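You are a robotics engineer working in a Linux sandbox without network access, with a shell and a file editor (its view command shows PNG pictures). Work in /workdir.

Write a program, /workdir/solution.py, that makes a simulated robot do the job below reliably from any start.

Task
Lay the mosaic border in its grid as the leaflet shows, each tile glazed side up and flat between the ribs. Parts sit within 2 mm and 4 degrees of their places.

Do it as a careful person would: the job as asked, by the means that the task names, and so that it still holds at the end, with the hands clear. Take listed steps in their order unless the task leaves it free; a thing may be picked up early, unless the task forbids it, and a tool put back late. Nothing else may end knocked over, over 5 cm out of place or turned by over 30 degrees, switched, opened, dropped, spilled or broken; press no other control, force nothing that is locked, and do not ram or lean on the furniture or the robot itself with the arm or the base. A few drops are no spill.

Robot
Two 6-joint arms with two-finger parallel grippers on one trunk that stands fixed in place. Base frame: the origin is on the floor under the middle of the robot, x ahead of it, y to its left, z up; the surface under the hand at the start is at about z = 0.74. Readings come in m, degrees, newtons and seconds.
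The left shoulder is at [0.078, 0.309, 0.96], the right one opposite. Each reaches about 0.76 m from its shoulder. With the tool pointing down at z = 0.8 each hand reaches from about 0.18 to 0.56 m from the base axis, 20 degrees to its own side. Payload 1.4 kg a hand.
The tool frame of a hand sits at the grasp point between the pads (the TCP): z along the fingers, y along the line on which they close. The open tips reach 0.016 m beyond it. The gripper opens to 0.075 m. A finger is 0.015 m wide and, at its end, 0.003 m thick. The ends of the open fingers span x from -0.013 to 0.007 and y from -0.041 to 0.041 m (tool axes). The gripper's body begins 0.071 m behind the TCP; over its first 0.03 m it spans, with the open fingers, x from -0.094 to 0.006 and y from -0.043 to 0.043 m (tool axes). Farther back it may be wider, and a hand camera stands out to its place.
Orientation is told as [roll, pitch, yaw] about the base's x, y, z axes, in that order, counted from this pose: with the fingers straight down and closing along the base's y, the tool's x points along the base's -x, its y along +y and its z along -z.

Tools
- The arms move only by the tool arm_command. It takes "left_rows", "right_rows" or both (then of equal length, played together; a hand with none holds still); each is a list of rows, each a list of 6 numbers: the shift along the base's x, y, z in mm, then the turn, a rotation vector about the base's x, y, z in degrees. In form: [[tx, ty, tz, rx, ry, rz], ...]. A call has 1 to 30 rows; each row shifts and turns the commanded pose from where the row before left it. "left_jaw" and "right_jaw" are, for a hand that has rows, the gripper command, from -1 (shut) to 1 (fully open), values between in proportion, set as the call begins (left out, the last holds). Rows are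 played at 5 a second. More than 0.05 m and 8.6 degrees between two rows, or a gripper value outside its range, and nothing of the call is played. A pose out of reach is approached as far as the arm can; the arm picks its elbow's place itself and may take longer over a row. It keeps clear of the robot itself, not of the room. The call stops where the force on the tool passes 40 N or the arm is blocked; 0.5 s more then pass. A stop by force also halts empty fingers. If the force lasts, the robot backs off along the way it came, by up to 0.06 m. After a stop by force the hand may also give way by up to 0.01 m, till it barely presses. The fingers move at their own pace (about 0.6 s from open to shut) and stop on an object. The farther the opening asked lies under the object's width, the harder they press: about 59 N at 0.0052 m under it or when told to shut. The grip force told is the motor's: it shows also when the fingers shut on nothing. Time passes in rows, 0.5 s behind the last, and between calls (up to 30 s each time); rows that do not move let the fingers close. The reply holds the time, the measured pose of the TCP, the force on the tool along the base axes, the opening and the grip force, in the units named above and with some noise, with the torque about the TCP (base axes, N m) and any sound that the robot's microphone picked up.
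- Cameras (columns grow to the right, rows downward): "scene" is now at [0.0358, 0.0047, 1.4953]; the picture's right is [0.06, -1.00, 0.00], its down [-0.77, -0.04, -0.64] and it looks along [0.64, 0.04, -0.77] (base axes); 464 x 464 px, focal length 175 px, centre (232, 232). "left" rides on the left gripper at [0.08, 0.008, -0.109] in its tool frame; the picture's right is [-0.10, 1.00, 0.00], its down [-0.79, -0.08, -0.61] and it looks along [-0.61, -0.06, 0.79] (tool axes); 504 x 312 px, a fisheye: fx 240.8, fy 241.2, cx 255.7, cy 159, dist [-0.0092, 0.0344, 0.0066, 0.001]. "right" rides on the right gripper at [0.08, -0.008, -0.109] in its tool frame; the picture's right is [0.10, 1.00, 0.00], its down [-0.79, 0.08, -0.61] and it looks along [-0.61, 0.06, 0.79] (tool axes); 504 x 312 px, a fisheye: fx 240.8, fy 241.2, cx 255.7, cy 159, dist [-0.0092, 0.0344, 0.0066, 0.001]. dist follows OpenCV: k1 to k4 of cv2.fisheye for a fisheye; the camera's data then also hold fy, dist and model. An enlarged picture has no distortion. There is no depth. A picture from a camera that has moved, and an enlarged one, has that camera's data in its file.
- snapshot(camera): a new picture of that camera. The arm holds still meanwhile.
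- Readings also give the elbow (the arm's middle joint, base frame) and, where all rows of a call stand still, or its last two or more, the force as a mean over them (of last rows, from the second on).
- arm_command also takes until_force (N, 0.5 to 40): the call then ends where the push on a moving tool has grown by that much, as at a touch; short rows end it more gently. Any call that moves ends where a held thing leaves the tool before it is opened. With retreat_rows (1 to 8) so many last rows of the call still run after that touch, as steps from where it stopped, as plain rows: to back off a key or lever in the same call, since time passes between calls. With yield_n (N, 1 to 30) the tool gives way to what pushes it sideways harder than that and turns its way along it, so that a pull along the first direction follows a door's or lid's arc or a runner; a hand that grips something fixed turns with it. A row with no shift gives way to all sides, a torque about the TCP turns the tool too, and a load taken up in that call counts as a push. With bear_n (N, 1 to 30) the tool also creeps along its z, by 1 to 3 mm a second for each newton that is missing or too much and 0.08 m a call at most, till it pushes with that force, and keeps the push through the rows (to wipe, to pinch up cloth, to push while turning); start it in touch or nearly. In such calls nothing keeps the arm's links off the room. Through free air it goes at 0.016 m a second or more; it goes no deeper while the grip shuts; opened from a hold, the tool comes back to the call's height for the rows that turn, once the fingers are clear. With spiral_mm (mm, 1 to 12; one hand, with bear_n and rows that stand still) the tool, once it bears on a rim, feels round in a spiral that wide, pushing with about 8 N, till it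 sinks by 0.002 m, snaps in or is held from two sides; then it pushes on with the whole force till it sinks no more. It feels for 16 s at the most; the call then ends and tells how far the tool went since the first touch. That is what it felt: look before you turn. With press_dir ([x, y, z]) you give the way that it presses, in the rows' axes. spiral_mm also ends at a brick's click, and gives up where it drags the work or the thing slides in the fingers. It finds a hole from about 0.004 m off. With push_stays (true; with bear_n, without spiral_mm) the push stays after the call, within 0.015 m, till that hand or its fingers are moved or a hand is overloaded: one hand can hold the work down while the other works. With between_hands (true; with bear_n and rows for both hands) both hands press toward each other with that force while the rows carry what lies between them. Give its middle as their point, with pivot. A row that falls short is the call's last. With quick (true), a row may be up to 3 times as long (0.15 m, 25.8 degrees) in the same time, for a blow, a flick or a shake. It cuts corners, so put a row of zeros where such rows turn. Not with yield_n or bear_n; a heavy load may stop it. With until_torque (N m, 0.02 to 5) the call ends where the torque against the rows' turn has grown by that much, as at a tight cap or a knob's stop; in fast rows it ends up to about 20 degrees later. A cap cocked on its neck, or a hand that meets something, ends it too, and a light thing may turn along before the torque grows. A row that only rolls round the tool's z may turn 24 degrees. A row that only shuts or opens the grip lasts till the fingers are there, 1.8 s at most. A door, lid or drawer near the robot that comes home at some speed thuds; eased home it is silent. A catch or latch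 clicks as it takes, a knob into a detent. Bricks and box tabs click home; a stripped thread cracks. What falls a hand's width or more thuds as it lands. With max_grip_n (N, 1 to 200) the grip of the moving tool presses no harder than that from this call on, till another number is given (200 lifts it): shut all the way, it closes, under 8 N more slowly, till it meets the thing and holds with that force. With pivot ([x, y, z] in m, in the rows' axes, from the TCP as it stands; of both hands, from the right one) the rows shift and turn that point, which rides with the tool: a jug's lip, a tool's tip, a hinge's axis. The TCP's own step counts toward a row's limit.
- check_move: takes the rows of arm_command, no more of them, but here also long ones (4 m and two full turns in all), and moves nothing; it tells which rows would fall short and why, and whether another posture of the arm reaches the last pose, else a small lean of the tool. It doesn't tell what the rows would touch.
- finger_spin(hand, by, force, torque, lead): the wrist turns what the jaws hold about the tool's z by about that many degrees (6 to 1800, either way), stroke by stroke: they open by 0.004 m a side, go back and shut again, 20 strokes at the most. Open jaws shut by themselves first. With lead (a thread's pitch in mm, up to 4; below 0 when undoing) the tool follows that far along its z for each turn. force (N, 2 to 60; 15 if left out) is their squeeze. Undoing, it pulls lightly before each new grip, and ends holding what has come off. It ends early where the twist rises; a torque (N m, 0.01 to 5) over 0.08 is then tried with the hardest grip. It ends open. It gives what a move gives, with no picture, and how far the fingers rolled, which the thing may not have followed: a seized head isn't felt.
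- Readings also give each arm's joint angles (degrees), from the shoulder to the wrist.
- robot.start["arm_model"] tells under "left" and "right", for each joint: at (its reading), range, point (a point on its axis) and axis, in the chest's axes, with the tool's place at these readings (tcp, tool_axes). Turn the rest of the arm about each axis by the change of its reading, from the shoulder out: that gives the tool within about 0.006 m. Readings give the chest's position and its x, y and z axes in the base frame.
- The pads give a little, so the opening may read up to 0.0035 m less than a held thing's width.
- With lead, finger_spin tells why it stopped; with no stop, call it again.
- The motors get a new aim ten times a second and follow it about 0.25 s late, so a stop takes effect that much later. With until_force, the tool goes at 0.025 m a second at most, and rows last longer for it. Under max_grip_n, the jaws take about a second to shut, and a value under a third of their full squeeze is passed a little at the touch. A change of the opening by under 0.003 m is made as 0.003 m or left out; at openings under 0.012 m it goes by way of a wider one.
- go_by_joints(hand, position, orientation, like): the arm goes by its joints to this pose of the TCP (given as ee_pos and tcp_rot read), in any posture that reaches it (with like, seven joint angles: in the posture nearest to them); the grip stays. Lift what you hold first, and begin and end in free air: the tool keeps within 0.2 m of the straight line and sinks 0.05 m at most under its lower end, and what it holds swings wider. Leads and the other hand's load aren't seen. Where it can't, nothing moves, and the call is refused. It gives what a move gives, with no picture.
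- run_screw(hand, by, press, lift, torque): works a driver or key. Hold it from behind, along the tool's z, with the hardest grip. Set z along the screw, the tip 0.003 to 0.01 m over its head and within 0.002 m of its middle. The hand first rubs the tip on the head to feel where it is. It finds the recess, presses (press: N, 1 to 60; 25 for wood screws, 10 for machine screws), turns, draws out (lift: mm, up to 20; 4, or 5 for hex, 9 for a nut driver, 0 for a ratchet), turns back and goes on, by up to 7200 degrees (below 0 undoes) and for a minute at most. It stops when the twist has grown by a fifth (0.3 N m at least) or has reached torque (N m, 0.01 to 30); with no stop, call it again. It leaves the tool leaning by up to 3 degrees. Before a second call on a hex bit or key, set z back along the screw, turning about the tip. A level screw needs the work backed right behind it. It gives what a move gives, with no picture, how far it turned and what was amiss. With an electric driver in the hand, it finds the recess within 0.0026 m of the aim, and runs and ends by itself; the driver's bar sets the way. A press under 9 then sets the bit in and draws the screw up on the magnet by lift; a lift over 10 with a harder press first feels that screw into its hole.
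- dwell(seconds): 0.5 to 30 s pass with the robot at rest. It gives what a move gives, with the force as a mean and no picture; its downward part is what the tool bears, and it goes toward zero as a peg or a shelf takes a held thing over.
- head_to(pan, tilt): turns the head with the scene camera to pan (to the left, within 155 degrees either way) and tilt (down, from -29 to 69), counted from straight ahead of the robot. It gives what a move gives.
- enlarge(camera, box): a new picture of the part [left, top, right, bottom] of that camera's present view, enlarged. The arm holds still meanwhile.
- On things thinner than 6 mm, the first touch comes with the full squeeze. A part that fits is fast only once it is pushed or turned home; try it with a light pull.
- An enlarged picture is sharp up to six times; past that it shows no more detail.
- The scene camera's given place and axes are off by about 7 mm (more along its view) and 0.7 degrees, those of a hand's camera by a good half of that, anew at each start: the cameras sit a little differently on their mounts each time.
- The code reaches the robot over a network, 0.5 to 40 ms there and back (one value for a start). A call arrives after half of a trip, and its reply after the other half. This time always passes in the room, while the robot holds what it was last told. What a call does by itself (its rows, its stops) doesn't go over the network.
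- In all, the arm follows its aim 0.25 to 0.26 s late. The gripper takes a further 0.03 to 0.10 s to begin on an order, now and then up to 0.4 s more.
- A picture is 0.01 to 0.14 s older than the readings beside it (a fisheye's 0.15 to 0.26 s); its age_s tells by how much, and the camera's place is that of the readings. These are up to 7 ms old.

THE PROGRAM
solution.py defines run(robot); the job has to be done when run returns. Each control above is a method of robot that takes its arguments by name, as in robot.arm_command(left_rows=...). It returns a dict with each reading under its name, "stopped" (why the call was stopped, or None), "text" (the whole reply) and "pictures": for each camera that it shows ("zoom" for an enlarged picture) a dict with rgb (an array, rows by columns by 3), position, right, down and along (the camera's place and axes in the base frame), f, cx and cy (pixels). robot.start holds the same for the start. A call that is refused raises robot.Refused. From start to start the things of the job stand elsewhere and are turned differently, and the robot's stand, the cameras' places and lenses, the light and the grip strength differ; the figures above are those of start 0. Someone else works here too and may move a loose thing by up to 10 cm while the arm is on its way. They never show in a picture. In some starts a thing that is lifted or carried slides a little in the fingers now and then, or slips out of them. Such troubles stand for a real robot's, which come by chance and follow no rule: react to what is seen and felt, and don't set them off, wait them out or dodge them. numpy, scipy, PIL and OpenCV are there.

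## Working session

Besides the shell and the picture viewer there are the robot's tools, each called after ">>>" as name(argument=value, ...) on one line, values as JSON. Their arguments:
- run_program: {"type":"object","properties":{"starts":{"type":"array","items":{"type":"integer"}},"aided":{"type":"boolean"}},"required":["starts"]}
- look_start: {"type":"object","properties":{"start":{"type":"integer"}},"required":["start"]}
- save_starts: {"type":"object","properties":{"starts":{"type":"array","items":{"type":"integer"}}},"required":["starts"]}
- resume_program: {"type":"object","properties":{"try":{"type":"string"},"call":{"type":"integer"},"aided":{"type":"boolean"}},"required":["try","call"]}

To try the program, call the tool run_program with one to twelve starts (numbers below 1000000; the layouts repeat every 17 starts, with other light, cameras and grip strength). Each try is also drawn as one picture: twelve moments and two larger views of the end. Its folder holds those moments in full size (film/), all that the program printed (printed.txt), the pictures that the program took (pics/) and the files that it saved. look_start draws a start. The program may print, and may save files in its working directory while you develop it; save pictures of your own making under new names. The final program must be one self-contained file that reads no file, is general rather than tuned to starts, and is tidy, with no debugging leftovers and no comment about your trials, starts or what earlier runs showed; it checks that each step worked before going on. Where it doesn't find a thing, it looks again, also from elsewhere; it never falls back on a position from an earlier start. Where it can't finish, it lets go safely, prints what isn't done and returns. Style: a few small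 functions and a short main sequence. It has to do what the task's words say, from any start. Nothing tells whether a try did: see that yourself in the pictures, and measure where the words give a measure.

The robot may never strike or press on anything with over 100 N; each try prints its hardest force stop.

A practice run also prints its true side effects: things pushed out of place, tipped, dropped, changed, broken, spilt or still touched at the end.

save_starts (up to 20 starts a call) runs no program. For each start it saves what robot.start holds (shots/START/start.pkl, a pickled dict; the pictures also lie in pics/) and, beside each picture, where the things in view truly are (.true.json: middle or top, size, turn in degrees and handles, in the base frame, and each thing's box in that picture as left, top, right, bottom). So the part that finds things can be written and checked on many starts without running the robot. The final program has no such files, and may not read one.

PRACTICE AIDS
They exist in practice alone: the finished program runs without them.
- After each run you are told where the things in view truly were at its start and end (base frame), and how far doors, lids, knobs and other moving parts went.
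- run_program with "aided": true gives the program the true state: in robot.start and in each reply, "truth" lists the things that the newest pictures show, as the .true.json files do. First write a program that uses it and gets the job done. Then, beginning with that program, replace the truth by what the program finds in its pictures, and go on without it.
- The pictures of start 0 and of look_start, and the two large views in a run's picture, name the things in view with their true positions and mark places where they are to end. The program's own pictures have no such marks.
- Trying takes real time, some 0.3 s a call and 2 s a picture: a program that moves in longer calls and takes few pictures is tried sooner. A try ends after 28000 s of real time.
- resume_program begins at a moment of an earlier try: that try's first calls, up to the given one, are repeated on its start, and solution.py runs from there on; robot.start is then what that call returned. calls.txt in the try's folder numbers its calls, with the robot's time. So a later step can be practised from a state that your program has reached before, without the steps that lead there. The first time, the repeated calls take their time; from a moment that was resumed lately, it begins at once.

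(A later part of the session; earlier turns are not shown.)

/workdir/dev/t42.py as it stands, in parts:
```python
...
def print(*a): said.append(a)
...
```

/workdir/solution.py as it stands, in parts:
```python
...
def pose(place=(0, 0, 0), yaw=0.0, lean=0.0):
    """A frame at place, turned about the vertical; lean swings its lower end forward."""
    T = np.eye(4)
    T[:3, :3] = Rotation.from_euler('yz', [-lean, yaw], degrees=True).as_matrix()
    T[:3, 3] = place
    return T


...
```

View /workdir/pics/m.png

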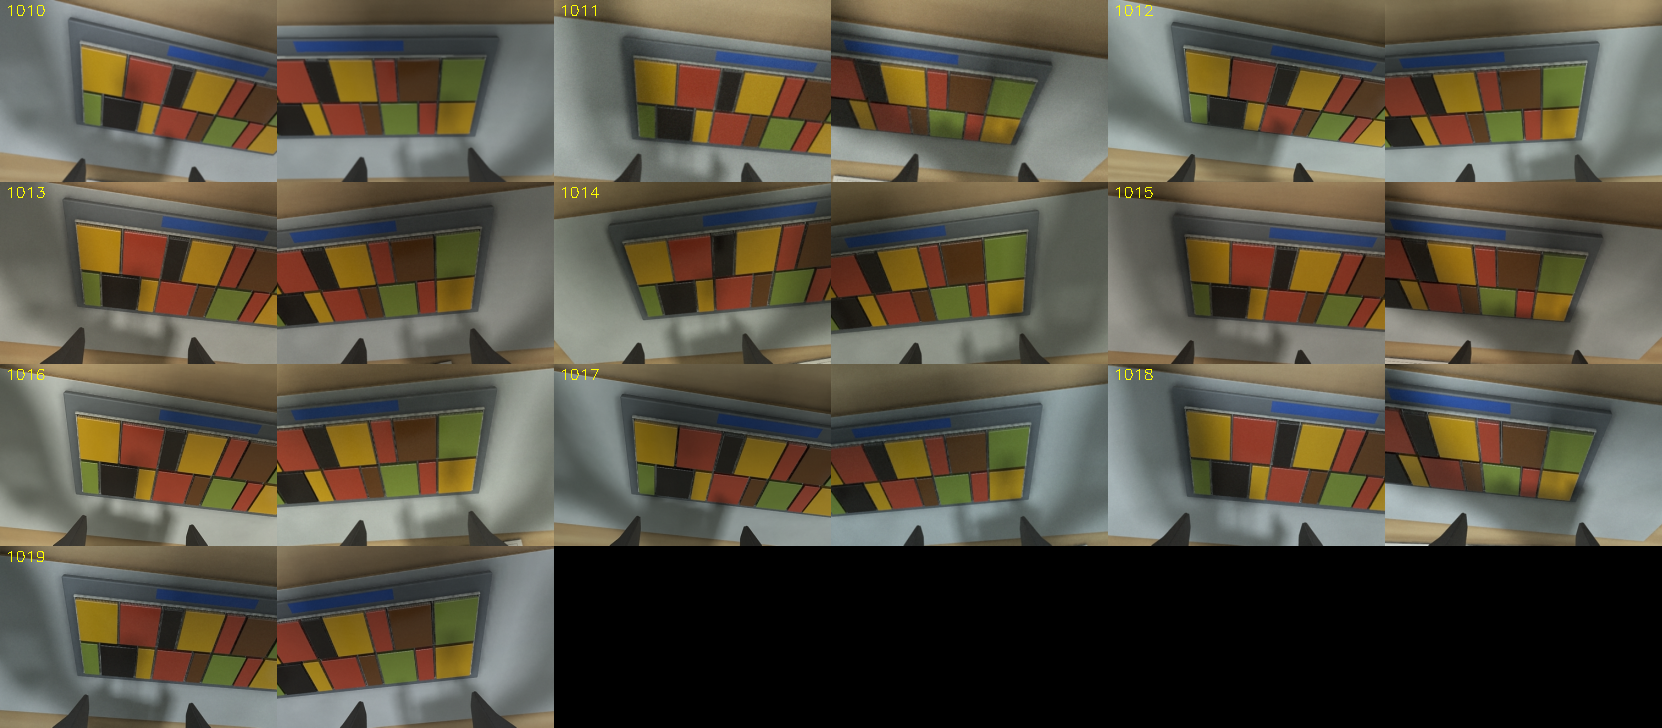

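View /workdir/runs/036_start1018/film.png

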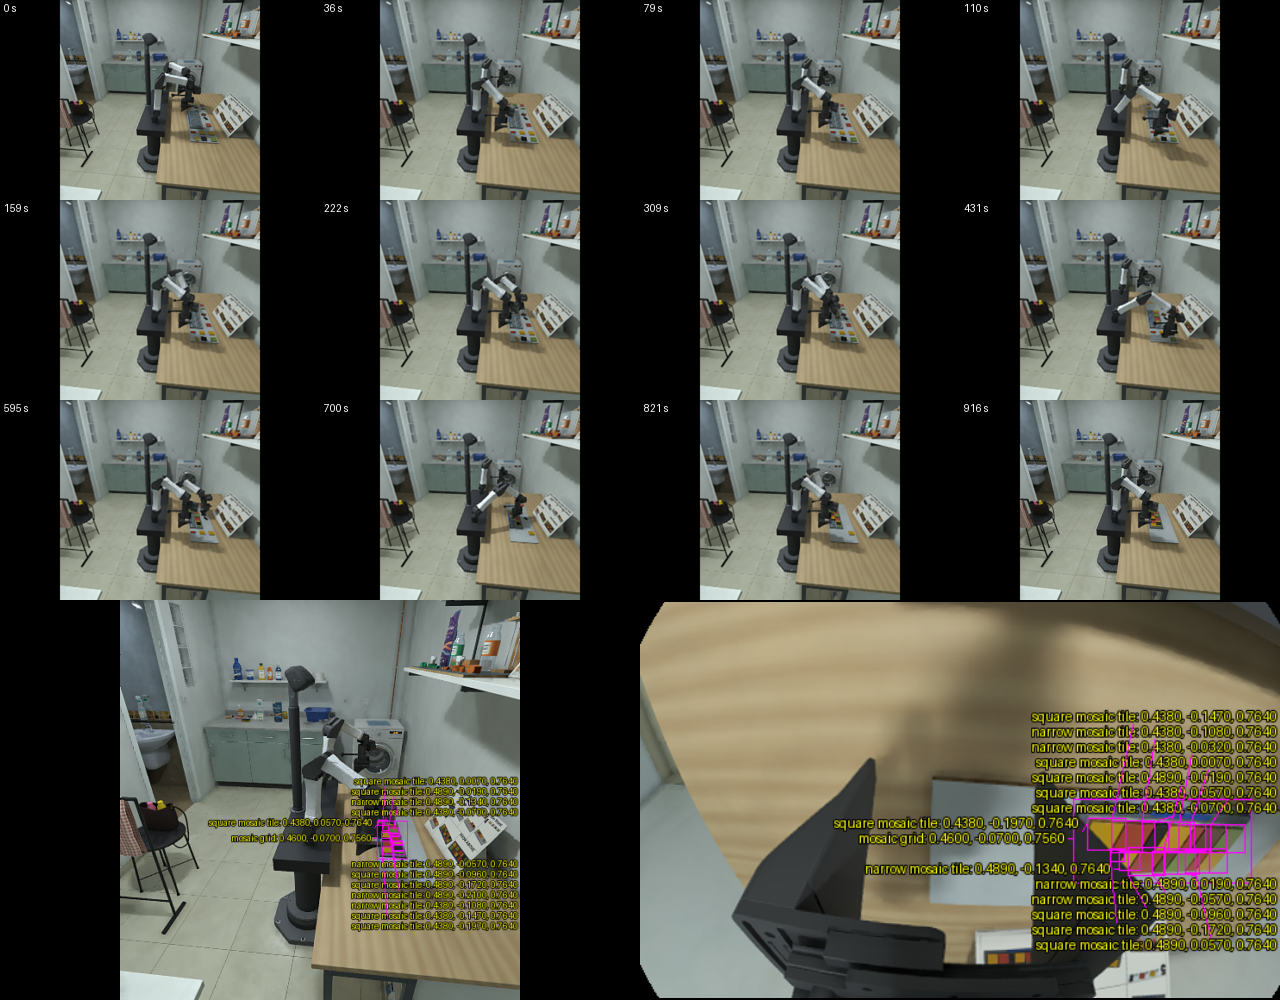

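```bash
cd /workdir && for d in runs/036*; do cmp $d/solution.py solution.py && echo "$d same"; done; sed -n 420,800p solution.py
```

```text
runs/036_start1010 same
runs/036_start1011 same
runs/036_start1012 same
runs/036_start1013 same
runs/036_start1014 same
runs/036_start1015 same
runs/036_start1016 same
runs/036_start1017 same
runs/036_start1018 same
runs/036_start1019 same
        return None

    def reaches(self, target, elbow=38):
        """Whether the pose is reached with the elbow bent this far, the joints off their stops and the trunk clear."""
        solutions = (self.solve(moved(target, (0, 0, height))) for height in (40, 0))
        return all(q is not None and q[2] > elbow and (abs(q[:, None] - self.limits) > 6).all()
                   and apply(self.chain(q)[0], CAMERA_BACK)[0] > TRUNK_FRONT for q in solutions)

    def where(self, error=None):
        angles = self.solve(self.read, self.chain, self.angles)
        return self.true_chain(self.angles if angles is None else angles, error)[0]

    def outlook(self):
        """How the hand's true pose depends on the error, and the covariance that results."""
        here = self.where()
        slope = np.array([gap(here, self.where(self.error + 0.01 * e)) for e in np.eye(len(self.error))]).T * 100
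        return slope, slope @ self.doubt @ slope.T + np.diag(PLAY ** 2)

    def learn(self, seen):
        """Improve the error from a true pose of the hand."""
        before = self.error
        for _ in range(2):
            slope, covariance = self.outlook()
            gain = self.doubt @ slope.T @ inv(covariance)
            self.error = before + gain @ (gap(self.where(), seen) + slope @ (self.error - before))
        self.doubt = self.doubt - gain @ slope @ self.doubt

    def follow(self, path, speed=30, turn=6, rest=1, **options):
        """Command the hand through poses as the motors reckon them; speed and turn are per row."""
        rows, tool = [], inv(HAND_IN_TOOL)
        for point in path:
            step = gap(self.command @ tool, point @ tool)
            count = int(max(np.linalg.norm(step[:3]) / speed, np.linalg.norm(step[3:]) / turn)) + 1
            rows += [(step / count).tolist()] * count
            self.command = point
        rows += [[0.0] * 6] * rest
        for i in range(0, len(rows), 30):
            reply = self.robot.arm_command(**{self.side + '_rows': rows[i:i + 30]}, **options)
            self.note(reply)
            if reply['stopped'] or (path and 'out of reach' in reply['text']):
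                self.command = self.read
                raise Trouble(reply['stopped'] or f'the {self.side} arm fell short')

    def aim(self, target):
        angles = self.solve(target)
        if angles is None:
            raise Trouble(f'a pose is out of the {self.side} arm\'s reach')
        return angles

    def go(self, *targets, **options):
        self.follow([self.chain(self.aim(target))[0] for target in targets], **options)

    def shift(self, step, **options):
        self.follow([moved(self.command, step)], **options)

    def jaws(self, opening, **options):
        self.follow([], rest=4, **{self.side + '_jaw': float(np.clip(2 * opening / MAX_OPENING - 1, -1, 1))}, **options)

    def settle(self, target, lift=10):
        """Come down on a pose with every joint running the same way as each time before."""
        low, high = self.aim(target), self.aim(moved(target, (0, 0, lift)))
        back = high - 0.8 * np.where(abs(low - high) > 0.05, np.sign(low - high), 1)
        self.follow([self.chain(angles)[0] for angles in (high, back, back, high, low)], speed=6, rest=2)

    def touch_down(self, firmness=4.5):
        """Lower the hand until it rests on something: it then lags behind its command and pushes a few newtons."""
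        def resistance():
            return self.read[2, 3] - self.command[2, 3] + self.push / 2

        free = resistance()
        for step in (6, 3, 3, 3, 3, 3, 3, 3, 3):
            self.shift((0, 0, -step), speed=2, rest=2)
            if resistance() - free > firmness:
                return
        raise Trouble(f'the {self.side} hand felt nothing under it')

    def steer(self, target, measure, tolerance, hover):
        """Bring the hand to the pose that measure() gives in the hand's frame; it is expected near target."""
        landings = 0
        for _ in range(12):
            self.settle(moved(target, (0, 0, hover)))
            here = self.where()
            miss = gap(here, here @ measure()) + (0, 0, hover, 0, 0, 0)
            if not hover and (abs(miss) < np.multiply(tolerance, 0.85 + 0.15 * landings)).all():
                return
            landings += not hover
            target = moved(target, miss * (0.6 if landings > 1 else 1))
            hover *= abs(miss).max() > 5
        raise Trouble(f'the {self.side} hand did not come to rest where it should')

    def find_fingers(self):
        """Correct the camera's seat from the fingertips, seen at two openings. Tells whether they agreed."""
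        sightings = []
        for opening in (30, 70):
            self.jaws(opening)
            view = self.look((0, 0, 0), 22)
            marks = (TIP_MARK + (0, self.opening / 2, 0)) * [(1, 1, 1), (1, -1, 1)]
            sightings.append((view, marks, np.array([view.fingertip(mark) for mark in marks])))

        def miss(x):
            return np.r_[np.ravel([view.pixels(twist(x), marks) - seen for view, marks, seen in sightings]), x[3:] / 2]

        best = least_squares(miss, np.zeros(6))
        if abs(best.fun).max() < 1.2:
            self.mount = inv(twist(best.x)) @ self.mount
        return abs(best.fun).max() < 1.2

    def look(self, point, half_angle):
        """An enlarged picture round a point given in the hand's frame."""
        x, y, z = apply(inv(self.mount), point)
        off_axis = np.hypot(x, y) + 1e-9
        middle = self.camera['f'] * np.arctan2(off_axis, z) * np.array([x, y]) / off_axis
        middle += self.camera['cx'], self.camera['cy']
        half = self.camera['f'] * np.radians(half_angle)
        middle = np.clip(middle, half, np.array(self.camera['rgb'].shape[1::-1]) - half)
        reply = self.robot.enlarge(camera=self.side, box=np.r_[middle - half, middle + half].tolist())
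        fingers = [(hull + (0, self.opening / 2, 0)) * (1, side, 1) for hull in (FINGER, KNUCKLE) for side in (-1, 1)]
        return View(reply['pictures']['zoom'], self.mount, fingers + [BODY], self.gains)


class Trouble(Exception):
    """A step did not work."""


# ---------------------------------------------------------------- finding things

def grid_guesses(view, plane):
    """Poses of the grid that a blue stripe on this plane would stand for."""
    points, tone, shown = view.overhead(plane, extent=400)
    blue = np.log((tone[..., 2] + 1) / (tone[..., 0] + 1))
    count, labels = cv2.connectedComponents((shown & (blue > np.percentile(blue[shown], 99.9) - 0.25)).astype(np.uint8))
    for label in range(1, count):
        blob = points[labels == label]
        if len(blob) > 100:
            spreads, axes = np.linalg.eigh(np.cov(blob[:, :2].T))
            if 0.7 < np.sqrt(12 * spreads[1]) / STRIPE_SIZE[1] < 1.3:
                yaw = np.degrees(np.arctan(-axes[0, 1] / axes[1, 1]))
                yield plane @ pose(blob.mean(0), yaw) @ pose(-STRIPE_MIDDLE)


def tile_guesses(view, plane, step=2):
    """Shapes and poses of tile-sized patches on this plane that stand out on all sides, and how clearly, best first."""
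    points, tone, shown = view.overhead(plane, step, 200)
    tone = np.log(tone + 1)
    coloured = cv2.blur(tone[..., :2].max(2) - tone[..., 2], (7, 7)) > 0.3
    offsets = np.mgrid[-48:49:step, -48:49:step, :1].transpose(3, 1, 2, 0)[0]
    scores, kinds = [], [(shape, yaw) for shape, turn in (('narrow', 180), ('square', 90)) for yaw in range(0, turn, 6)]

    def weigh(image, kernel):
        return cv2.filter2D(image.astype(np.float32), -1, kernel * 1.0, borderType=cv2.BORDER_CONSTANT)

    for shape, yaw in kinds:
        local = apply(pose(yaw=-yaw), offsets)[..., :2]
        beyond, contrasts = abs(local) - SIZES[shape][:2] / 2, []
        for k, sign in ((0, 1), (0, -1), (1, 1), (1, -1)):
            side = (beyond[..., 1 - k] < -1) & (sign * local[..., k] > 0)
            outer, inner = side & (abs(beyond[..., k] - 7) < 3), side & (abs(beyond[..., k] + 4) < 4)
            rise = weigh(tone, outer / outer.sum() - inner / inner.sum())
            # A glaze is vivid, or else darker than what lies round it.
            contrasts.append((abs(rise[..., 2]) + 3 * rise.std(2)) * np.where(coloured | (rise.mean(2) > 0), 1, -1))
        scores.append(0.4 * np.min(contrasts, 0) + 0.6 * np.mean(contrasts, 0))
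    best = np.max(scores, 0) * (cv2.distanceTransform(shown.astype(np.uint8), cv2.DIST_L2, 5) * step > 36)
    while best.max() > 0.27:
        peak = np.unravel_index(best.argmax(), best.shape)
        shape, yaw = kinds[np.argmax([score[peak] for score in scores])]
        yield shape, plane @ pose(points[peak], yaw), best.max()
        best[np.linalg.norm(points - points[peak], axis=2) < 30] = 0


def patch(size):
    """Points spread over the middle of a tile's top."""
    return (lattice(0.3, 0.25, 7) + UP / 2) * size


def glazes(colours):
    """The name of the glaze for each colour; it is empty for a grey. Black is warmer than the plate in shadow."""
    red, green, blue = np.transpose(colours)
    hue = np.degrees(np.arctan2(green - blue, red - blue))
    vivid = np.array(list(GLAZES))[abs(np.subtract.outer(hue, list(GLAZES.values()))).argmin(-1)]
    dull = np.where((green < 0.75 * PLATE_GREY) & (1.1 * blue < red + 1), 'black', '')
    return np.where(blue < 0.63 * np.maximum(red, green), vivid, dull)


def glaze(samples):
    return str(glazes(np.median(samples, 0)))


def read_pattern(view):
    """The cells' colours in the leaflet's plan of the mosaic, or None if no such plan is clearly seen."""
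    rgb = cv2.GaussianBlur(view.rgb, (0, 0), 0.8)
    paper = cv2.GaussianBlur(cv2.morphologyEx(rgb[..., 2], cv2.MORPH_CLOSE, np.ones((91, 91))), (0, 0), 5) + 1
    rgb = rgb / paper[..., None]
    printed = cv2.morphologyEx((rgb.min(2) < 0.6).astype(np.uint8), cv2.MORPH_OPEN, np.ones((5, 5)))
    plate = (corners(PLATE_SIZE)[[0, 2, 6, 4]] + PLATE_MIDDLE)[:, :2].astype(np.float32)
    patches = [apply(cell, patch(SIZES[shape])) for shape, cell in CELLS] + [STRIPE_MIDDLE + patch(STRIPE_SIZE)]
    for outline in cv2.findContours(printed, cv2.RETR_LIST, cv2.CHAIN_APPROX_NONE)[0]:
        quad = cv2.approxPolyDP(cv2.convexHull(outline), 0.03 * cv2.arcLength(outline, True), True)[:, 0]
        if len(quad) == 4 and cv2.contourArea(quad) > 2500:
            quad = quad[np.argsort(np.arctan2(*(quad - quad.mean(0)).T[::-1]))].astype(np.float32)
            pixels = cv2.perspectiveTransform(np.array(patches)[..., :2], cv2.getPerspectiveTransform(plate, quad))
            *cells, stripe = view.at(rgb, pixels)
            even = np.std(cells, 1).max(1).mean() < 0.045
            if even and np.median(stripe[:, 2] - 1.3 * stripe[:, 0]) > 0 and view.at(view.free, pixels).all():
                return [glaze(samples) for samples in cells]
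    return None


# ---------------------------------------------------------------- the bench

TABLE_HEIGHT = 740.0
MAT_TOP, TABLE_TOP = -10.0, -19.0  # heights over the cells' floor
MAT_MIDDLE, MAT_SIZE = (42, 0, -14.5), np.array([236, 680, 9])
MAT_BACK = 160.0  # behind this the leaflet stands, whose print must not be taken for tiles
ROUND_THE_GRID = [(-40, 260), (40, 260), (120, 260), (120, 80), (120, -80), (120, -260), (40, -260), (-40, -260)]
EVERYWHERE = [(x, y) for x in range(-180, 151, 55) for y in range(-400, 401, 160)]


@dataclass(eq=False)
class Tile:
    kind: tuple  # its shape and colour
    pose: np.ndarray
    clarity: float = 1.0
    stray: bool = False  # it lies aslant, on the grid or on another tile

    @property
    def size(self):
        return SIZES[self.kind[0]]

    def edges(self, eye):
        return box_edges(self.size, eye)

    def rim(self, eye):
        return top_edges(self.size, eye)


class Bench:
    """What is known of the grid and the tiles, and the two arms that take turns over them."""

    def __init__(self, robot):
        self.arms = [Arm(robot, side) for side in ('left', 'right')]
        self.out = list(self.arms)  # the arms that are not parked
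        self.grid = self.mat = pose((450, 0, TABLE_HEIGHT - TABLE_TOP))
        self.grid_moved = False
        self.sides = cycle([(0, 35), (0, 35), (35,)])  # yaws for close looks, so that a mistake is not repeated
        self.loose, self.laid, self.held = [], {}, None  # a held tile's pose is in the hand's frame

    def seat(self, cell):
        return self.grid @ CELLS[cell][1]

    def boxes(self, hand=np.eye(4)):
        """The loose and the laid tiles as boxes, in a hand's frame."""
        tiles = [(tile.pose, tile.size) for tile in self.loose]
        tiles += [(self.seat(cell), tile.size) for cell, tile in self.laid.items()]
        return [(inv(hand) @ place, size) for place, size in tiles]

    def obstacles(self, but=None):
        plate = self.grid @ pose(PLATE_MIDDLE + UP * RIB_HEIGHT / 2), PLATE_SIZE + UP * RIB_HEIGHT
        return [plate] + [box for box in self.boxes() if but is None or apart(box[0], but.pose) > 0]

    def supports(self, but=None):
        table = self.mat @ pose(UP * (TABLE_TOP - 10)), np.array([2000, 2000, 20])
        return [table, (self.mat @ pose(MAT_MIDDLE), MAT_SIZE), *self.obstacles(but)]

    def resting(self, size, places):
        """The poses in which a tile comes to rest at these places (x, y, yaw), on whatever lies there."""
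        flat, feet = twist(np.insert(places, [2, 2, 2], 0, axis=1)), lattice(*size[:2] / 2, 8)
        points = apply(flat, 0.93 * feet).reshape(-1, 3)
        ground = [(abs(apply(inv(box), points)) < extent / 2 + 1.5)[:, :2].all(1) * (box[2, 3] + extent[2] / 2)
                  for box, extent in self.supports()]
        slopes = lattice(0.6, 0.6, 13)
        heights = (np.max(ground, 0).reshape(len(flat), 1, -1) - slopes @ feet.T).max(2)
        pitch, roll, zero = np.degrees(np.arcsin(slopes[heights.argmin(1)])).T
        return flat @ twist(np.c_[zero, zero, heights.min(1) + size[2] / 2, roll, -pitch, zero])

    def room(self, points):
        """How far the points are from the grid and the tiles, seen from above."""
        return clearance(points, [(box, size + 60 * UP) for box, size in self.obstacles()])

    def overlaps(self, tile):
        return self.room(apply(tile.pose, patch(tile.size) * (1.6, 1.9, 0))) == 0

    def rise(self, arm):
        """Lift a hand straight up, clear of all tiles; a tile is carried low. Returns that height."""
        height = self.grid[2, 3] + (32 if self.held and not self.held.stray else 45)
        climb = height - arm.where()[2, 3] + arm.read[2, 3] - arm.command[2, 3]
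        if climb > 2:
            arm.shift(climb * UP, speed=12)
        return height

    def park(self, arm):
        self.rise(arm)
        arm.go(pose((280, arm.sign * 430, TABLE_HEIGHT + 160)))
        self.out.remove(arm)

    def travel(self, arm, target, **options):
        """Take an arm to a pose by a way above all tiles, with the other arm parked."""
        for other in [other for other in self.out if other is not arm]:
            self.park(other)
        self.out = [arm]
        arm.go(moved(target, UP * max(0, self.rise(arm) - target[2, 3])), target, **options)

    def reach(self, spot, distance, leans=range(0, 41, 5), yaws=(0, 35)):
        """The arm and the pose that point at a spot from this distance, with a lean early in the list; or two Nones."""
        back = pose(UP * distance)
        ways = [(5 * rank + yaw / 2 + 12 * (arm not in self.out), arm, pose(spot, -arm.sign * yaw, lean) @ back)
                for rank, lean in enumerate(leans) for yaw in yaws for arm in self.arms]
        ways.sort(key=lambda way: way[0])
        return next(((arm, target) for _, arm, target in ways if arm.reaches(target)), (None, None))

    def look_at(self, spot, distance=143, half_angle=30, **options):
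        """Look at a spot past the open fingers. Returns the arm and its view, or two Nones."""
        arm, target = self.reach(spot, distance, **options)
        if arm is None:
            return None, None
        self.travel(arm, target @ pose((-9, 0, 0)), rest=2)
        if arm.opening < 70:
            arm.jaws(MAX_OPENING)
        return arm, arm.look((0, 0, -distance), half_angle)

    def sight(self, arm, view, screens=()):
        """The hand's true pose, from the grid in its view."""
        hand = arm.where()
        screens = [*self.boxes(hand), *screens]
        grid, share = view.locate(grid_edges, inv(hand) @ self.grid, (4, 4, 4, 0.8, 0.8, 0.8), screens)
        if share < 0.55:
            self.grid_moved = True
            raise Trouble('the grid is not where it was')
        return self.grid @ inv(grid)

    def find_grid(self, arm):
        """Look from several places until the grid shows. Returns its pose in the hand's frame, and that view."""
        for x, y, lean in ((370, 60, 10), (380, 200, 10), (340, -30, 20), (300, 120, 5)):
            self.travel(arm, pose((x, arm.sign * y, TABLE_HEIGHT + 205), 0, lean), rest=2)
            view, hand = arm.look((0, 0, 0), 36), arm.where()
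            for guess in grid_guesses(view, inv(hand) @ level(hand, self.grid[2, 3])):
                laid = [(guess @ CELLS[cell][1], tile.size) for cell, tile in self.laid.items()]
                grid, share = view.locate(grid_edges, guess, (6, 6, 10, 3, 3, 3), laid)
                if share > 0.68:
                    return grid, view
        raise Trouble('the grid was not found')

    def follow_grid(self):
        """Find the grid anew after it has been moved."""
        arm = self.out[0]
        grid, _ = self.find_grid(arm)
        self.grid, self.grid_moved = level(arm.where() @ grid, self.grid[2, 3]), False

    def calibrate(self, arm):
        """Learn how the arm's camera sits and sees colours, and how far the arm errs."""
        for x, y in ((240, 380), (280, 300), (300, 470)):
            self.travel(arm, pose((x, arm.sign * y, TABLE_HEIGHT + 110)), rest=2)
            if arm.find_fingers():
                break
        grid, view = self.find_grid(arm)
        arm.gains = PLATE_GREY / np.median(view.colours(grid, [cell[:3, 3] * (1, 1, 0) for _, cell in CELLS]), 0)
        if arm is self.arms[0]:
            self.grid = self.mat = level(arm.where() @ grid, self.grid[2, 3])
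        arm.learn(self.grid @ inv(grid))
        for x, y, z, yaw, lean in ((-25, 130, 110, -20, 10), (-25, 20, 70, 10, 30), (5, 120, 50, 0, 15)):
            target = self.grid @ pose((x, arm.sign * y, z), arm.sign * yaw, lean)
            if arm.reaches(target):
                self.travel(arm, target, rest=2)
                arm.learn(self.sight(arm, arm.look((-10, 0, 0), 30)))

    def read_leaflet(self):
        """The kind of tile that the leaflet behind the grid shows in each cell."""
        for distance in (220, 150):
            for y in (-60, 60, -180, 180):
                arm, view = self.look_at(apply(self.mat, (240, y, 50)), distance, 34, leans=range(45, 70, 5))
                colours = arm and read_pattern(view)
                if colours:
                    return [(shape, colour) for (shape, _), colour in zip(CELLS, colours)]
        raise Trouble('the leaflet could not be read')

    def scan(self, spot, **options):
        """Look at a spot on the mat's plane. Gives what look like tiles there, and the view with its hand's pose."""
        arm, view = self.look_at(apply(self.mat, (*spot, MAT_TOP)), **options)
        if arm:
            hand = arm.where()
            for shape, guess, clarity in tile_guesses(view, inv(hand) @ self.mat @ pose((*spot, MAT_TOP + 5))):
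                colour = glaze(view.colours(guess, patch(SIZES[shape])))
```

```bash
cd /workdir && sed -n 800,1180p solution.py
```

```text
                colour = glaze(view.colours(guess, patch(SIZES[shape])))
                if colour and (inv(self.mat) @ hand @ guess)[0, 3] < MAT_BACK:
                    yield Tile((shape, colour), hand @ guess, clarity), view, hand

    def survey(self):
        """Note the tiles that lie round the grid."""
        for spot in ROUND_THE_GRID:
            for tile, view, hand in self.scan(spot):
                rivals = [other for other in self.loose if apart(other.pose, tile.pose) < 34]
                if all(other.clarity < tile.clarity for other in rivals):
                    place, share = view.locate(tile.edges, inv(hand) @ tile.pose, (4, 4, 1.5, 0.3, 0.3, 6))
                    if share > 0.75:
                        tile.pose = level(hand @ place)
                        self.loose = [other for other in self.loose if other not in rivals] + [tile]

    def unexplained(self, view, hand, colour, points):
        """Which points neither a finger nor a known tile of this colour hides, and which of those show that colour."""
        shown = view.at(view.free, view.pixels(inv(hand), points)) > 0
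        for tile, (box, size) in zip([*self.loose, *self.laid.values()], self.boxes()):
            if tile.kind[1] == colour:
                shown &= ~hidden_by(box, size + 9, apply(hand, view.eye), points)
        return shown, shown & (glazes(view.colours(inv(hand), points)) == colour)

    def inspect(self, kinds, glimpse, eye):
        """Look closely where a tile was glimpsed from eye, lying on anything. If it is of one of these kinds, note it."""
        ray = (eye - glimpse.pose[:3, 3]) / (eye[2] - glimpse.pose[2, 3])
        spot = glimpse.pose[:3, 3] + 5 * ray
        arm, view = self.look_at(spot, 65, 26, yaws=next(self.sides))
        if arm is None:
            return
        hand = arm.where()
        eye = apply(hand, view.eye)
        points = spot + 0.3 * (spot - eye) + lattice(75, 55, 36)
        shown, glazed = self.unexplained(view, hand, glimpse.kind[1], points)

        def likeness(size, poses):
            covered = hidden_by(poses, size, eye, points) & shown
            return (covered & glazed).sum(-1) / ((covered | glazed).sum(-1) + 20)

        def likeliest(size):
            best = evolve(lambda tries, _: likeness(size, self.resting(size, tries + (*spot[:2], 0))),
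                          (14, 14, 60), (0.3, 0.2, 0.1, 0), 800)
            return self.resting(size, [best + (*spot[:2], 0)])[0]

        def fitted(tile):
            place, share = view.locate(tile.edges, inv(hand) @ tile.pose, (4, 4, 3, 6, 6, 5))
            return Tile(tile.kind, hand @ place, tile.clarity * (share + 0.4 * likeness(tile.size, hand @ place)))

        guesses = [Tile(kind, likeliest(SIZES[kind[0]])) for kind in kinds]
        guesses += [Tile(tile.kind, level(tile.pose) @ twist((0, 0, 0, roll, 0, 0)), 0.96)  # propped up along one side
                    for tile in guesses if tile.kind[0] == 'narrow' for roll in (-28, 28)]
        on_table = moved(glimpse.pose, (TABLE_TOP - MAT_TOP) * ray)  # there the hue may tell nothing
        if clearance([on_table[:3, 3]], self.supports()) > 1:
            guesses += [Tile(kind, on_table) for kind in kinds]
        tile = max(map(fitted, guesses), key=lambda tile: tile.clarity)
        tile.stray = slant(tile.pose) > 4 or self.overlaps(tile)
        covered = hidden_by(tile.pose, tile.size, eye, points)
        if tile.clarity > 0.8 and (covered & glazed).sum() > 0.25 * covered.sum():
            self.loose.append(tile if tile.stray else replace(tile, pose=level(tile.pose)))

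    def has(self, kind):
        return any(tile.kind == kind for tile in self.loose)

    def stock(self):
        return Counter(tile.kind for tile in [*self.loose, *self.laid.values()])

    def search(self, kinds):
        """Look round, from the hand outward and then from another side, until all tiles of these kinds are known."""
        surplus = self.stock() - Counter(kinds)  # some of these must have been mistaken
        self.loose = [tile for tile in self.loose if tile.kind not in surplus]
        near = apply(inv(self.mat), self.out[0].where()[:3, 3])[:2]
        spots = sorted([near] + EVERYWHERE, key=lambda spot: np.linalg.norm(np.subtract(spot, near) * (2, 1)))
        for yaw, spot in product((0, 35), spots):
            if self.stock() >= Counter(kinds):
                return
            for tile, view, hand in self.scan(spot, yaws=[yaw]):
                missing = [kind for kind in Counter(kinds) - self.stock() if kind[1] == tile.kind[1]]
                _, glazed = self.unexplained(view, hand, tile.kind[1], apply(tile.pose, patch(tile.size)))
                if missing and glazed.mean() > 0.25:
                    self.inspect(missing, tile, apply(hand, view.eye))

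    def review(self):
        """Look over the mosaic, and strike off the laid tiles whose cells do not show their colour."""
        for side in (-1, 1):
            arm, view = self.look_at(apply(self.grid, (0, 80 * side, 10)))
            for cell, tile in list(self.laid.items()):
                if arm and side * CELLS[cell][1][1, 3] >= 0:
                    if glaze(view.colours(inv(arm.where()) @ self.seat(cell), patch(tile.size))) != tile.kind[1]:
                        del self.laid[cell]


# ---------------------------------------------------------------- planning

Hold = namedtuple('Hold', 'arm tile grip width play elbow')  # grip: the hand's pose in the tile's frame
LAYING_LEAN, FETCHING_LEAN = 25, 40
LAYING_ELBOWS, FETCHING_ELBOWS = (58, 48), (58, 48, 38)  # an arm is the steadier the more its elbow is bent


def finger_points(width, play):
    """Points of the room that the fingers' ends need to open and shut round a tile."""
    return np.array([(x, side * (width / 2 + y), z) for side in (-1, 1) for z in (0, 7, 14)
                     for x in np.linspace(0, 11 + z, 4) for y in np.linspace(1, play + 3.5 + 0.3 * z, 3)])


def holds(bench, tile, most_lean, elbows=FETCHING_ELBOWS):
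    """The ways to take a tile clear of its neighbours, easiest first. The fingertips go as deep as they can."""
    obstacles = [(box, size) for box, size in bench.supports(but=tile)
                 if tile.stray or box[2, 3] + size[2] / 2 > tile.pose[2, 3]]
    ways = product(range(3, 10) if tile.stray else (10,), (7, 4), (0, 90, 180, 270), range(5, most_lean + 1, 5), elbows)
    for depth, play, turn, lean, elbow in sorted(ways, key=lambda way: way[3] - 5 * way[0] - 4 * way[1] - 1.7 * way[4]
                                                 + abs(heading(tile.pose @ pose(yaw=way[2]))) / 4):
        lean -= np.degrees(np.arcsin((tile.pose @ pose(yaw=turn))[2, 0]))
        width, grip = tile.size[0 if turn % 180 else 1], pose(yaw=turn) @ pose((0.17 * lean - 7, 0, 5 - depth), 0, lean)
        hand = tile.pose @ grip
        upright = abs(heading(hand)) < 110 and slant(hand) < most_lean + 3
        if upright and clearance(apply(hand, finger_points(width, play)), obstacles) > 1.3:
            yield from (Hold(arm, tile, grip, width, play, elbow) for arm in bench.arms if arm.reaches(hand, elbow))


def direct(bench, tile, cell):
    """A hold with which one arm lays the tile in its cell with little lean, or None."""
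    for hold in holds(bench, tile, LAYING_LEAN, LAYING_ELBOWS):
        over_cell = bench.seat(cell) @ pose(yaw=-heading(hold.grip)) @ hold.grip
        if hold.width == tile.size[1] and hold.arm.reaches(over_cell, hold.elbow):
            return hold
    return None


def table_places(bench, arm, grip):
    """Free places on the bare table, in front of the mat, where the arm can set down a tile held like this."""
    dip = max(0, slant(grip) - FETCHING_LEAN)  # the tile goes down far end first where the hand would lean too much
    x, z = apply(bench.mat, (-124, 0, TABLE_TOP + 5 + 0.42 * dip))[[0, 2]]
    for y, yaw in product((60, -25, 145, -110, 230, -195), (0, -45, 45)):
        place = pose((x, arm.sign * y, z), yaw, -dip) @ pose(yaw=-heading(grip))
        free = bench.room([place[:3, 3]]) > 50
        if free and arm.reaches(place @ grip):
            yield place


def by_way_of_table(bench, tile, cell=None):
    """A hold and a place on the table from where the tile can go straight to the cell, if one is given; or None."""
    for hold in holds(bench, tile, FETCHING_LEAN):
        for place in table_places(bench, hold.arm, hold.grip):
            if cell is None or direct(bench, Tile(tile.kind, place), cell):
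                return hold, place
    return None


def way_out(bench, tile):
    """A step by which a tile, struck off the loose ones, may be slid to where it can be gripped; or None."""
    for length, angle in product((12, 25, 40), range(0, 360, 45)):
        step = apply(pose(yaw=angle), (-length, 0, 0))
        shifted = replace(tile, pose=moved(tile.pose, step))
        if (tile.stray or not bench.overlaps(shifted)) and any(holds(bench, shifted, FETCHING_LEAN - 5)):
            return step
    return None


# ---------------------------------------------------------------- handling tiles
# A tile is struck off the loose ones while it is handled, so that a step
# which fails leaves it missing, to be looked for afresh.

RELEASE = pose((0.8, 0, 12.5))  # from the seat; the fingertips stay above the laid tiles
HELD_SPREAD = (2, 2, 0.02, 0.05, 0.05, 1)  # a tile's height and tilt in the hand are known from touch
FLAT = (0, 0)


def pick(bench, hold):
    """Grip a tile; unless it is a stray, with the fingertips resting beside it, which fixes its height in the hand."""
    arm, tile, above = hold.arm, hold.tile, pose((0, 0, 0 if hold.tile.stray else 3))
    bench.loose.remove(tile)

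    def find(expected, spread, least):
        view = arm.look(expected[:3, 3], 22)
        place, share = view.locate(tile.edges, expected, spread, bench.boxes(arm.where()))
        if share < least:
            raise Trouble('a tile is not where it was')
        return place

    def measure():
        hand = arm.where()
        place = hand @ find(inv(hand) @ tile.pose, (3, 3, 2, 0.4, 0.4, 3), 0.45 if tile.stray else 0.58)
        tile.pose = moved(place if tile.stray else level(place), UP * (tile.pose[2, 3] - place[2, 3]))
        return inv(hand) @ (tile.pose if tile.stray else place) @ above @ hold.grip

    bench.travel(arm, moved(tile.pose @ hold.grip, 33 * UP))
    arm.jaws(hold.width + 2 * hold.play)
    arm.steer(tile.pose @ above @ hold.grip, measure, (3, hold.play / 2.5, 1.2 if tile.stray else 2, 1.5, 1.5, 1.5), 20)
    if not tile.stray:
        arm.touch_down()
        tile.pose = level(tile.pose, arm.where()[2, 3] + 5)
    arm.jaws(0)
    if abs(arm.opening + 1 - hold.width) > 2.5:
        raise Trouble('the fingers missed a tile')
    along = apply(hold.grip @ inv(arm.where()), tile.pose[:3, 3]) * abs(pose(yaw=heading(hold.grip))[:3, 0]).round()
    bench.held, tile.pose = tile, inv(hold.grip) @ pose(along)
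    if not tile.stray:
        flat = inv(arm.where()) @ level(arm.where() @ tile.pose, arm.where()[2, 3] + 5)
        tile.pose = find(flat, HELD_SPREAD, 0.4)


def put_down(bench, arm, place):
    """Set the held tile on the table by touch, and let go."""
    tile = bench.held
    bench.travel(arm, moved(place @ inv(tile.pose), 9 * UP), rest=2)
    arm.touch_down()
    arm.jaws(arm.opening + 12)
    bench.loose.append(Tile(tile.kind, level(arm.where() @ tile.pose, bench.mat[2, 3] + TABLE_TOP + 5)))
    bench.held = None


def set_in(bench, arm, cell):
    """Bring the held tile square over its cell, guided by the ribs, and let go of it just above them."""
    tile, shifts = bench.held, [np.zeros(6)]
    goal = bench.seat(cell) @ RELEASE @ pose(yaw=90 * round(heading(tile.pose) / 90))

    def measure():
        view = arm.look(tile.pose[:3, 3] + (-8, 0, 0), 30)
        flat, share = view.fit(tile.pose, tile.edges, tile.pose, HELD_SPREAD)
        free, better = view.locate(tile.edges, tile.pose, (2, 2, 2, 2, 2, 2))
        now = free if better > share + 0.1 else flat
        slid = abs(view.pixels(now, corners(tile.size)) - view.pixels(tile.pose, corners(tile.size))).mean(0).max()
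        if share < 0.5 or slid > 0.85 * view.scale(now, [(0, 0, 0)]):
            raise Trouble('the tile slid in the fingers')
        shifts.append(untwist(inv(tile.pose) @ flat))
        held = tile.pose @ twist(np.mean(shifts, 0))
        return inv(bench.sight(arm, view, [(held, tile.size)])) @ goal @ inv(held)

    bench.travel(arm, moved(goal @ inv(tile.pose), 18 * UP))
    arm.steer(goal @ inv(tile.pose), measure, (0.5, 0.5, 1.2, 1, 1, 0.6), 10)
    arm.jaws(arm.opening + 5)
    bench.held = None


def drag(bench, top, step):
    """Press the shut fingertips on a tile's top and slide it by a step, or until it sinks."""
    margin = np.array([max(step[0], 0) + 15, step[1], 0])
    arm, target = bench.reach(top + margin, 7, range(5, FETCHING_LEAN + 1, 5), (0, 25, 50))
    if arm is None:
        raise Trouble('a tile is out of reach')
    target = moved(target, -margin)
    bench.travel(arm, moved(target, 18 * UP))
    arm.jaws(0)
    arm.steer(target, lambda: inv(arm.where()) @ target, (3, 2, 3, 3, 3, 3), 0)
    arm.touch_down(firmness=6.5)
    start, length = arm.read, np.linalg.norm(step)
    for asked in range(3, int(length) + 16, 3):
        arm.shift(3 * step / length, speed=1.5, rest=2)
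        gone = gap(start, arm.read)
        if not asked - 18 < gone[:3] @ step / length < length or gone[2] < -1.2:
            break


def rib_under(bench, tile, cell):
    """The side (x, y) of its cell on whose rib a tile rests: FLAT if it lies between the ribs, None if it is gone."""
    top = apply(bench.seat(cell), 5 * UP)
    arm, view = bench.look_at(top, 35, leans=(35, 40, 30))
    if arm is None:
        raise Trouble('a cell is out of reach')
    hand = bench.sight(arm, view, [(inv(arm.where()) @ bench.seat(cell), tile.size)])
    view, (pitch, roll) = arm.look(apply(inv(hand), top), 18), np.degrees(RIB_HEIGHT / tile.size[:2])
    shares = {}
    for x, y in product((0, -1, 1), repeat=2):
        rest = twist((2.2 * x, 2.2 * y, RIB_HEIGHT / 2 * (abs(x) + abs(y)), roll * y * (not x), -pitch * x * (not y), 0))
        rest = inv(hand) @ bench.seat(cell) @ rest
        shares[x, y] = view.fit(rest, tile.rim, rest, (0.7, 0.7, 0.5, 0.7, 0.7, 0.7), reaches=(1.5, 1, 0.8))[1]
    side = max(shares, key=lambda side: shares[side] - 0.18 * any(side))
    return side if shares[side] > 0.65 else None


def ease_in(bench, tile, cell):
    """Count a tile as laid once it lies flat in its cell; while it rests on a rib, slide it off."""
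    for _ in range(4):
        side = rib_under(bench, tile, cell)
        if side is None:
            raise Trouble('a tile is not in its cell')
        if side == FLAT:
            bench.laid[cell] = tile
            return
        drag(bench, apply(bench.seat(cell), 7 * UP), bench.grid[:3, :2] @ side * -4)
    raise Trouble('a tile does not go into its cell')


def let_go(bench):
    """Leave the working hand empty: a tile that it still holds goes on the table."""
    arm = bench.out[0]
    arm.follow([], rest=3)
    if bench.held and arm.opening > 15:
        place = next(table_places(bench, arm, inv(bench.held.pose)), None)
        if place is None:
            raise Trouble('there is no room on the table')
        put_down(bench, arm, place)
    else:
        bench.held = None
        arm.jaws(arm.opening + 8)


# ---------------------------------------------------------------- the job

def advance(bench, cell, kind):
    """Do the next thing that this cell needs. Stray tiles are first cleared away to the table."""
    seat, strays = bench.seat(cell), [tile for tile in bench.loose if tile.stray]
    tiles = sorted(strays or (tile for tile in bench.loose if tile.kind == kind), key=lambda tile: apart(tile.pose, seat))
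    over_cell = tiles[0].kind == kind and apart(tiles[0].pose, seat) < 6
    if over_cell and rib_under(bench, tiles[0], cell) == FLAT:
        bench.loose.remove(tiles[0])
        bench.laid[cell] = tiles[0]
        return
    for tile in tiles:
        if not tile.stray and (hold := direct(bench, tile, cell)):
            pick(bench, hold)
            set_in(bench, hold.arm, cell)
            return ease_in(bench, tile, cell)
    for tile in tiles:
        if plan := by_way_of_table(bench, tile, None if tile.stray else cell):
            pick(bench, plan[0])
            return put_down(bench, plan[0].arm, plan[1])
    tile = tiles[0]
    bench.loose.remove(tile)
    if over_cell:
        return ease_in(bench, tile, cell)
    if (step := way_out(bench, tile)) is not None:
        drag(bench, apply(tile.pose, 5 * UP), step)
    raise Trouble('a tile could not be gripped where it lay')


def lay(bench, cell, kinds):
    """Get a tile of the right kind into the cell, if there is one, taking stock afresh after every mishap."""
    upset = False
    for _ in range(16):
        if cell in bench.laid:
            return
        try:
            if bench.grid_moved:
                bench.follow_grid()
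            if upset:
                let_go(bench)
            if upset or not bench.has(kinds[cell]):
                bench.search(kinds)
            if not bench.has(kinds[cell]):
                return
            upset = False
            advance(bench, cell, kinds[cell])
        except Trouble as trouble:
            print(f'Cell {cell + 1}: {trouble}')
            upset = True
    if cell not in bench.laid:
        raise Trouble(f'cell {cell + 1} could not be filled')


def withdraw(bench):
    """Let go and take the hands clear."""
    for _ in range(3):
        try:
            let_go(bench)
            for arm in bench.out[:]:
                bench.park(arm)
            return
        except Trouble as trouble:
            print('While withdrawing:', trouble)


def run(robot):
    bench = Bench(robot)
    try:
        for arm in bench.arms:
            bench.calibrate(arm)
        kinds = bench.read_leaflet()
        bench.survey()
        bench.search(kinds)
        for _ in range(2):
            if len(bench.laid) < len(CELLS):
                for cell in range(len(CELLS)):
                    lay(bench, cell, kinds)
                bench.review()
    except (Trouble, robot.Refused) as trouble:
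        print('Stopped:', trouble)
    withdraw(bench)
    empty = [cell + 1 for cell in range(len(CELLS)) if cell not in bench.laid]
    print(f'Not done: cells {empty}, counted from the back left.' if empty else 'The border is laid.')
```

```bash
cd /workdir && cat > /tmp/chk.py <<'E'
import numpy as np, sys
sys.path.insert(0,'/workdir')
import solution as s
runs={1010:((459,-15,-92),[(436,-15),(491,73),(442,113),(489,-4),(434,-91),(485,-80),(484,-118),(482,-156),(490,35),(440,62),(439,24),(492,111),(435,-52),(486,-41),(432,-142)]),
1019:((462,24,-88),[(440,23),(488,114),(436,151),(490,38),(492,-1),(493,-39),(495,-77),(495,-115),(489,76),(438,99),(439,61),(487,152),(441,-15),(442,-53),(444,-104)]),
1018:((460,-70,-90),[(438,-70),(489,19),(438,57),(489,-57),(489,-96),(489,-134),(489,-172),(489,-210),(489,-19),(438,7),(438,-32),(489,57),(438,-108),(438,-147),(438,-197)]),
1011:((460,-70,-90),[(438,-70),(489,20),(438,57),(488,-57),(489,-96),(489,-134),(489,-172),(489,-211),(489,-19),(438,6),(438,-32),(489,58),(437,-108),(437,-147),(438,-198)])}
for k,(g,t) in runs.items():
    G=s.pose((g[0],g[1],0),g[2]+90)@s.pose((3.4,0,0))
    c=np.array([(G@p)[:2,3] for _,p in s.CELLS])
    d=np.linalg.norm(np.array(t)[:,None]-c,axis=2)
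    print(k,'max off mm',d.min(1).max().round(2),'distinct cells',len(set(d.argmin(1))))
E
python3 /tmp/chk.py; rm -rf __pycache__; cat runs/036_start1018/printed.txt; grep -n -i "stop\|left the" runs/036_start1018/calls.txt | cut -c1-200 | head; sed -n '1,5p' runs/036_start1018/calls.txt | cut -c1-200; ls runs/036_start1018/pics/*.png | wc -l; ls runs/036_start1018/pics/*zoom.png | tail -70 | xargs -n1 basename | tr '\n' ' '
```

```text
1010 max off mm 1.2 distinct cells 15
1019 max off mm 1.02 distinct cells 15
1018 max off mm 0.51 distinct cells 15
1011 max off mm 1.03 distinct cells 15
Cell 1: the tile slid in the fingers
Cell 5: stopped in row 6 (right hand): the held thing left the tool; the commanded pose is now the measured one
Cell 12: a tile is not in its cell
The border is laid.
1 2.1 s arm_command
2 5.7 s arm_command
3 7.4 s arm_command
4 7.4 s enlarge
5 9.0 s arm_command
181
379_zoom.png 383_zoom.png 385_zoom.png 388_zoom.png 390_zoom.png 395_zoom.png 396_zoom.png 402_zoom.png 404_zoom.png 407_zoom.png 411_zoom.png 415_zoom.png 417_zoom.png 419_zoom.png 421_zoom.png 426_zoom.png 427_zoom.png 434_zoom.png 436_zoom.png 440_zoom.png 444_zoom.png 446_zoom.png 448_zoom.png 450_zoom.png 453_zoom.png 458_zoom.png 459_zoom.png 464_zoom.png 466_zoom.png 469_zoom.png 473_zoom.png 475_zoom.png 478_zoom.png 480_zoom.png 485_zoom.png 486_zoom.png 491_zoom.png 493_zoom.png 495_zoom.png 496_zoom.png 501_zoom.png 504_zoom.png 507_zoom.png 519_zoom.png 521_zoom.png 525_zoom.png 530_zoom.png 532_zoom.png 537_zoom.png 538_zoom.png 544_zoom.png 546_zoom.png 550_zoom.png 564_zoom.png 566_zoom.png 569_zoom.png 573_zoom.png 575_zoom.png 577_zoom.png 583_zoom.png 584_zoom.png 589_zoom.png 591_zoom.png 595_zoom.png 599_zoom.png 601_zoom.png 606_zoom.png 607_zoom.png 610_zoom.png 612_zoom.png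 
```

```bash
cd /workdir && cat dev/mont.py; awk 'NR>=425 && NR<=500' runs/036_start1018/calls.txt | cut -c1-130
```

```text
import sys,glob
from PIL import Image,ImageDraw
def mont(files,out,cols=2,scale=1.0):
    ims=[Image.open(f).convert('RGB') for f in files]
    w=int(max(i.width for i in ims)*scale);h=int(max(i.height for i in ims)*scale)
    im=Image.new('RGB',(w*cols,h*((len(ims)+cols-1)//cols)))
    for k,(i,f) in enumerate(zip(ims,files)):
        i=i.resize((int(i.width*scale),int(i.height*scale)),Image.LANCZOS)
        ImageDraw.Draw(i).text((3,3),f.split('/')[-1],fill=(255,255,0))
        im.paste(i,(k%cols*w,k//cols*h))
    im.save(out)
if __name__=='__main__':
    mont(sys.argv[3:],'/workdir/pics/m.png',int(sys.argv[1]),float(sys.argv[2]))
425 693.7 s enlarge
426 696.8 s arm_command
427 696.9 s enlarge
428 700.2 s arm_command
429 700.2 s enlarge
430 703.5 s arm_command
431 703.5 s enlarge
432 705.7 s arm_command
433 707.1 s arm_command
434 709.4 s arm_command
435 710.9 s arm_command
436 711.0 s enlarge
437 711.4 s enlarge
438 712.6 s arm_command
439 713.9 s arm_command
440 714.9 s arm_command
441 717.0 s arm_command
442 717.0 s enlarge
443 720.9 s arm_command
444 720.9 s enlarge
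445 725.2 s arm_command
446 725.2 s enlarge
447 725.6 s enlarge
448 727.7 s arm_command
449 729.8 s arm_command
450 731.4 s arm_command
451 734.3 s arm_command
452 734.3 s enlarge
453 738.0 s arm_command
454 738.0 s enlarge
455 740.0 s arm_command
456 741.6 s arm_command
457 741.6 s enlarge
458 743.6 s arm_command
459 746.8 s arm_command
460 748.5 s arm_command
461 749.8 s arm_command
462 751.2 s arm_command
463 752.5 s arm_command
464 754.0 s arm_command
465 756.1 s arm_command
466 760.5 s arm_command
467 762.0 s arm_command
468 764.5 s arm_command
469 764.5 s enlarge
470 767.5 s arm_command
471 767.6 s enlarge
472 769.6 s arm_command
473 770.9 s arm_command
474 772.4 s arm_command
475 772.5 s enlarge
476 774.4 s arm_command
477 778.3 s arm_command
478 780.9 s arm_command
479 780.9 s enlarge
480 784.0 s arm_command
481 784.0 s enlarge
482 786.0 s arm_command
483 787.6 s arm_command
484 789.7 s arm_command
485 791.4 s arm_command
486 791.5 s enlarge
487 791.9 s enlarge
488 793.8 s arm_command
489 797.0 s arm_command
490 800.7 s arm_command
491 802.2 s arm_command
492 805.2 s arm_command
493 805.2 s enlarge
494 808.9 s arm_command
495 808.9 s enlarge
496 811.0 s arm_command
497 812.3 s arm_command
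498 813.9 s arm_command
499 813.9 s enlarge
500 816.0 s arm_command
```

```bash
cd /workdir && P=runs/036_start1018/pics && python3 dev/mont.py 4 0.6 $P/{473,475,478,480,485,486,491,493,495,496,501,504}_zoom.png && cp pics/m.png pics/m1018.png && python3 dev/mont.py 4 0.6 $P/{507,519,521,525,530,532,537,538,544,546}_zoom.png && cp pics/m.png pics/m1018b.png
```

```text
(no output)
```

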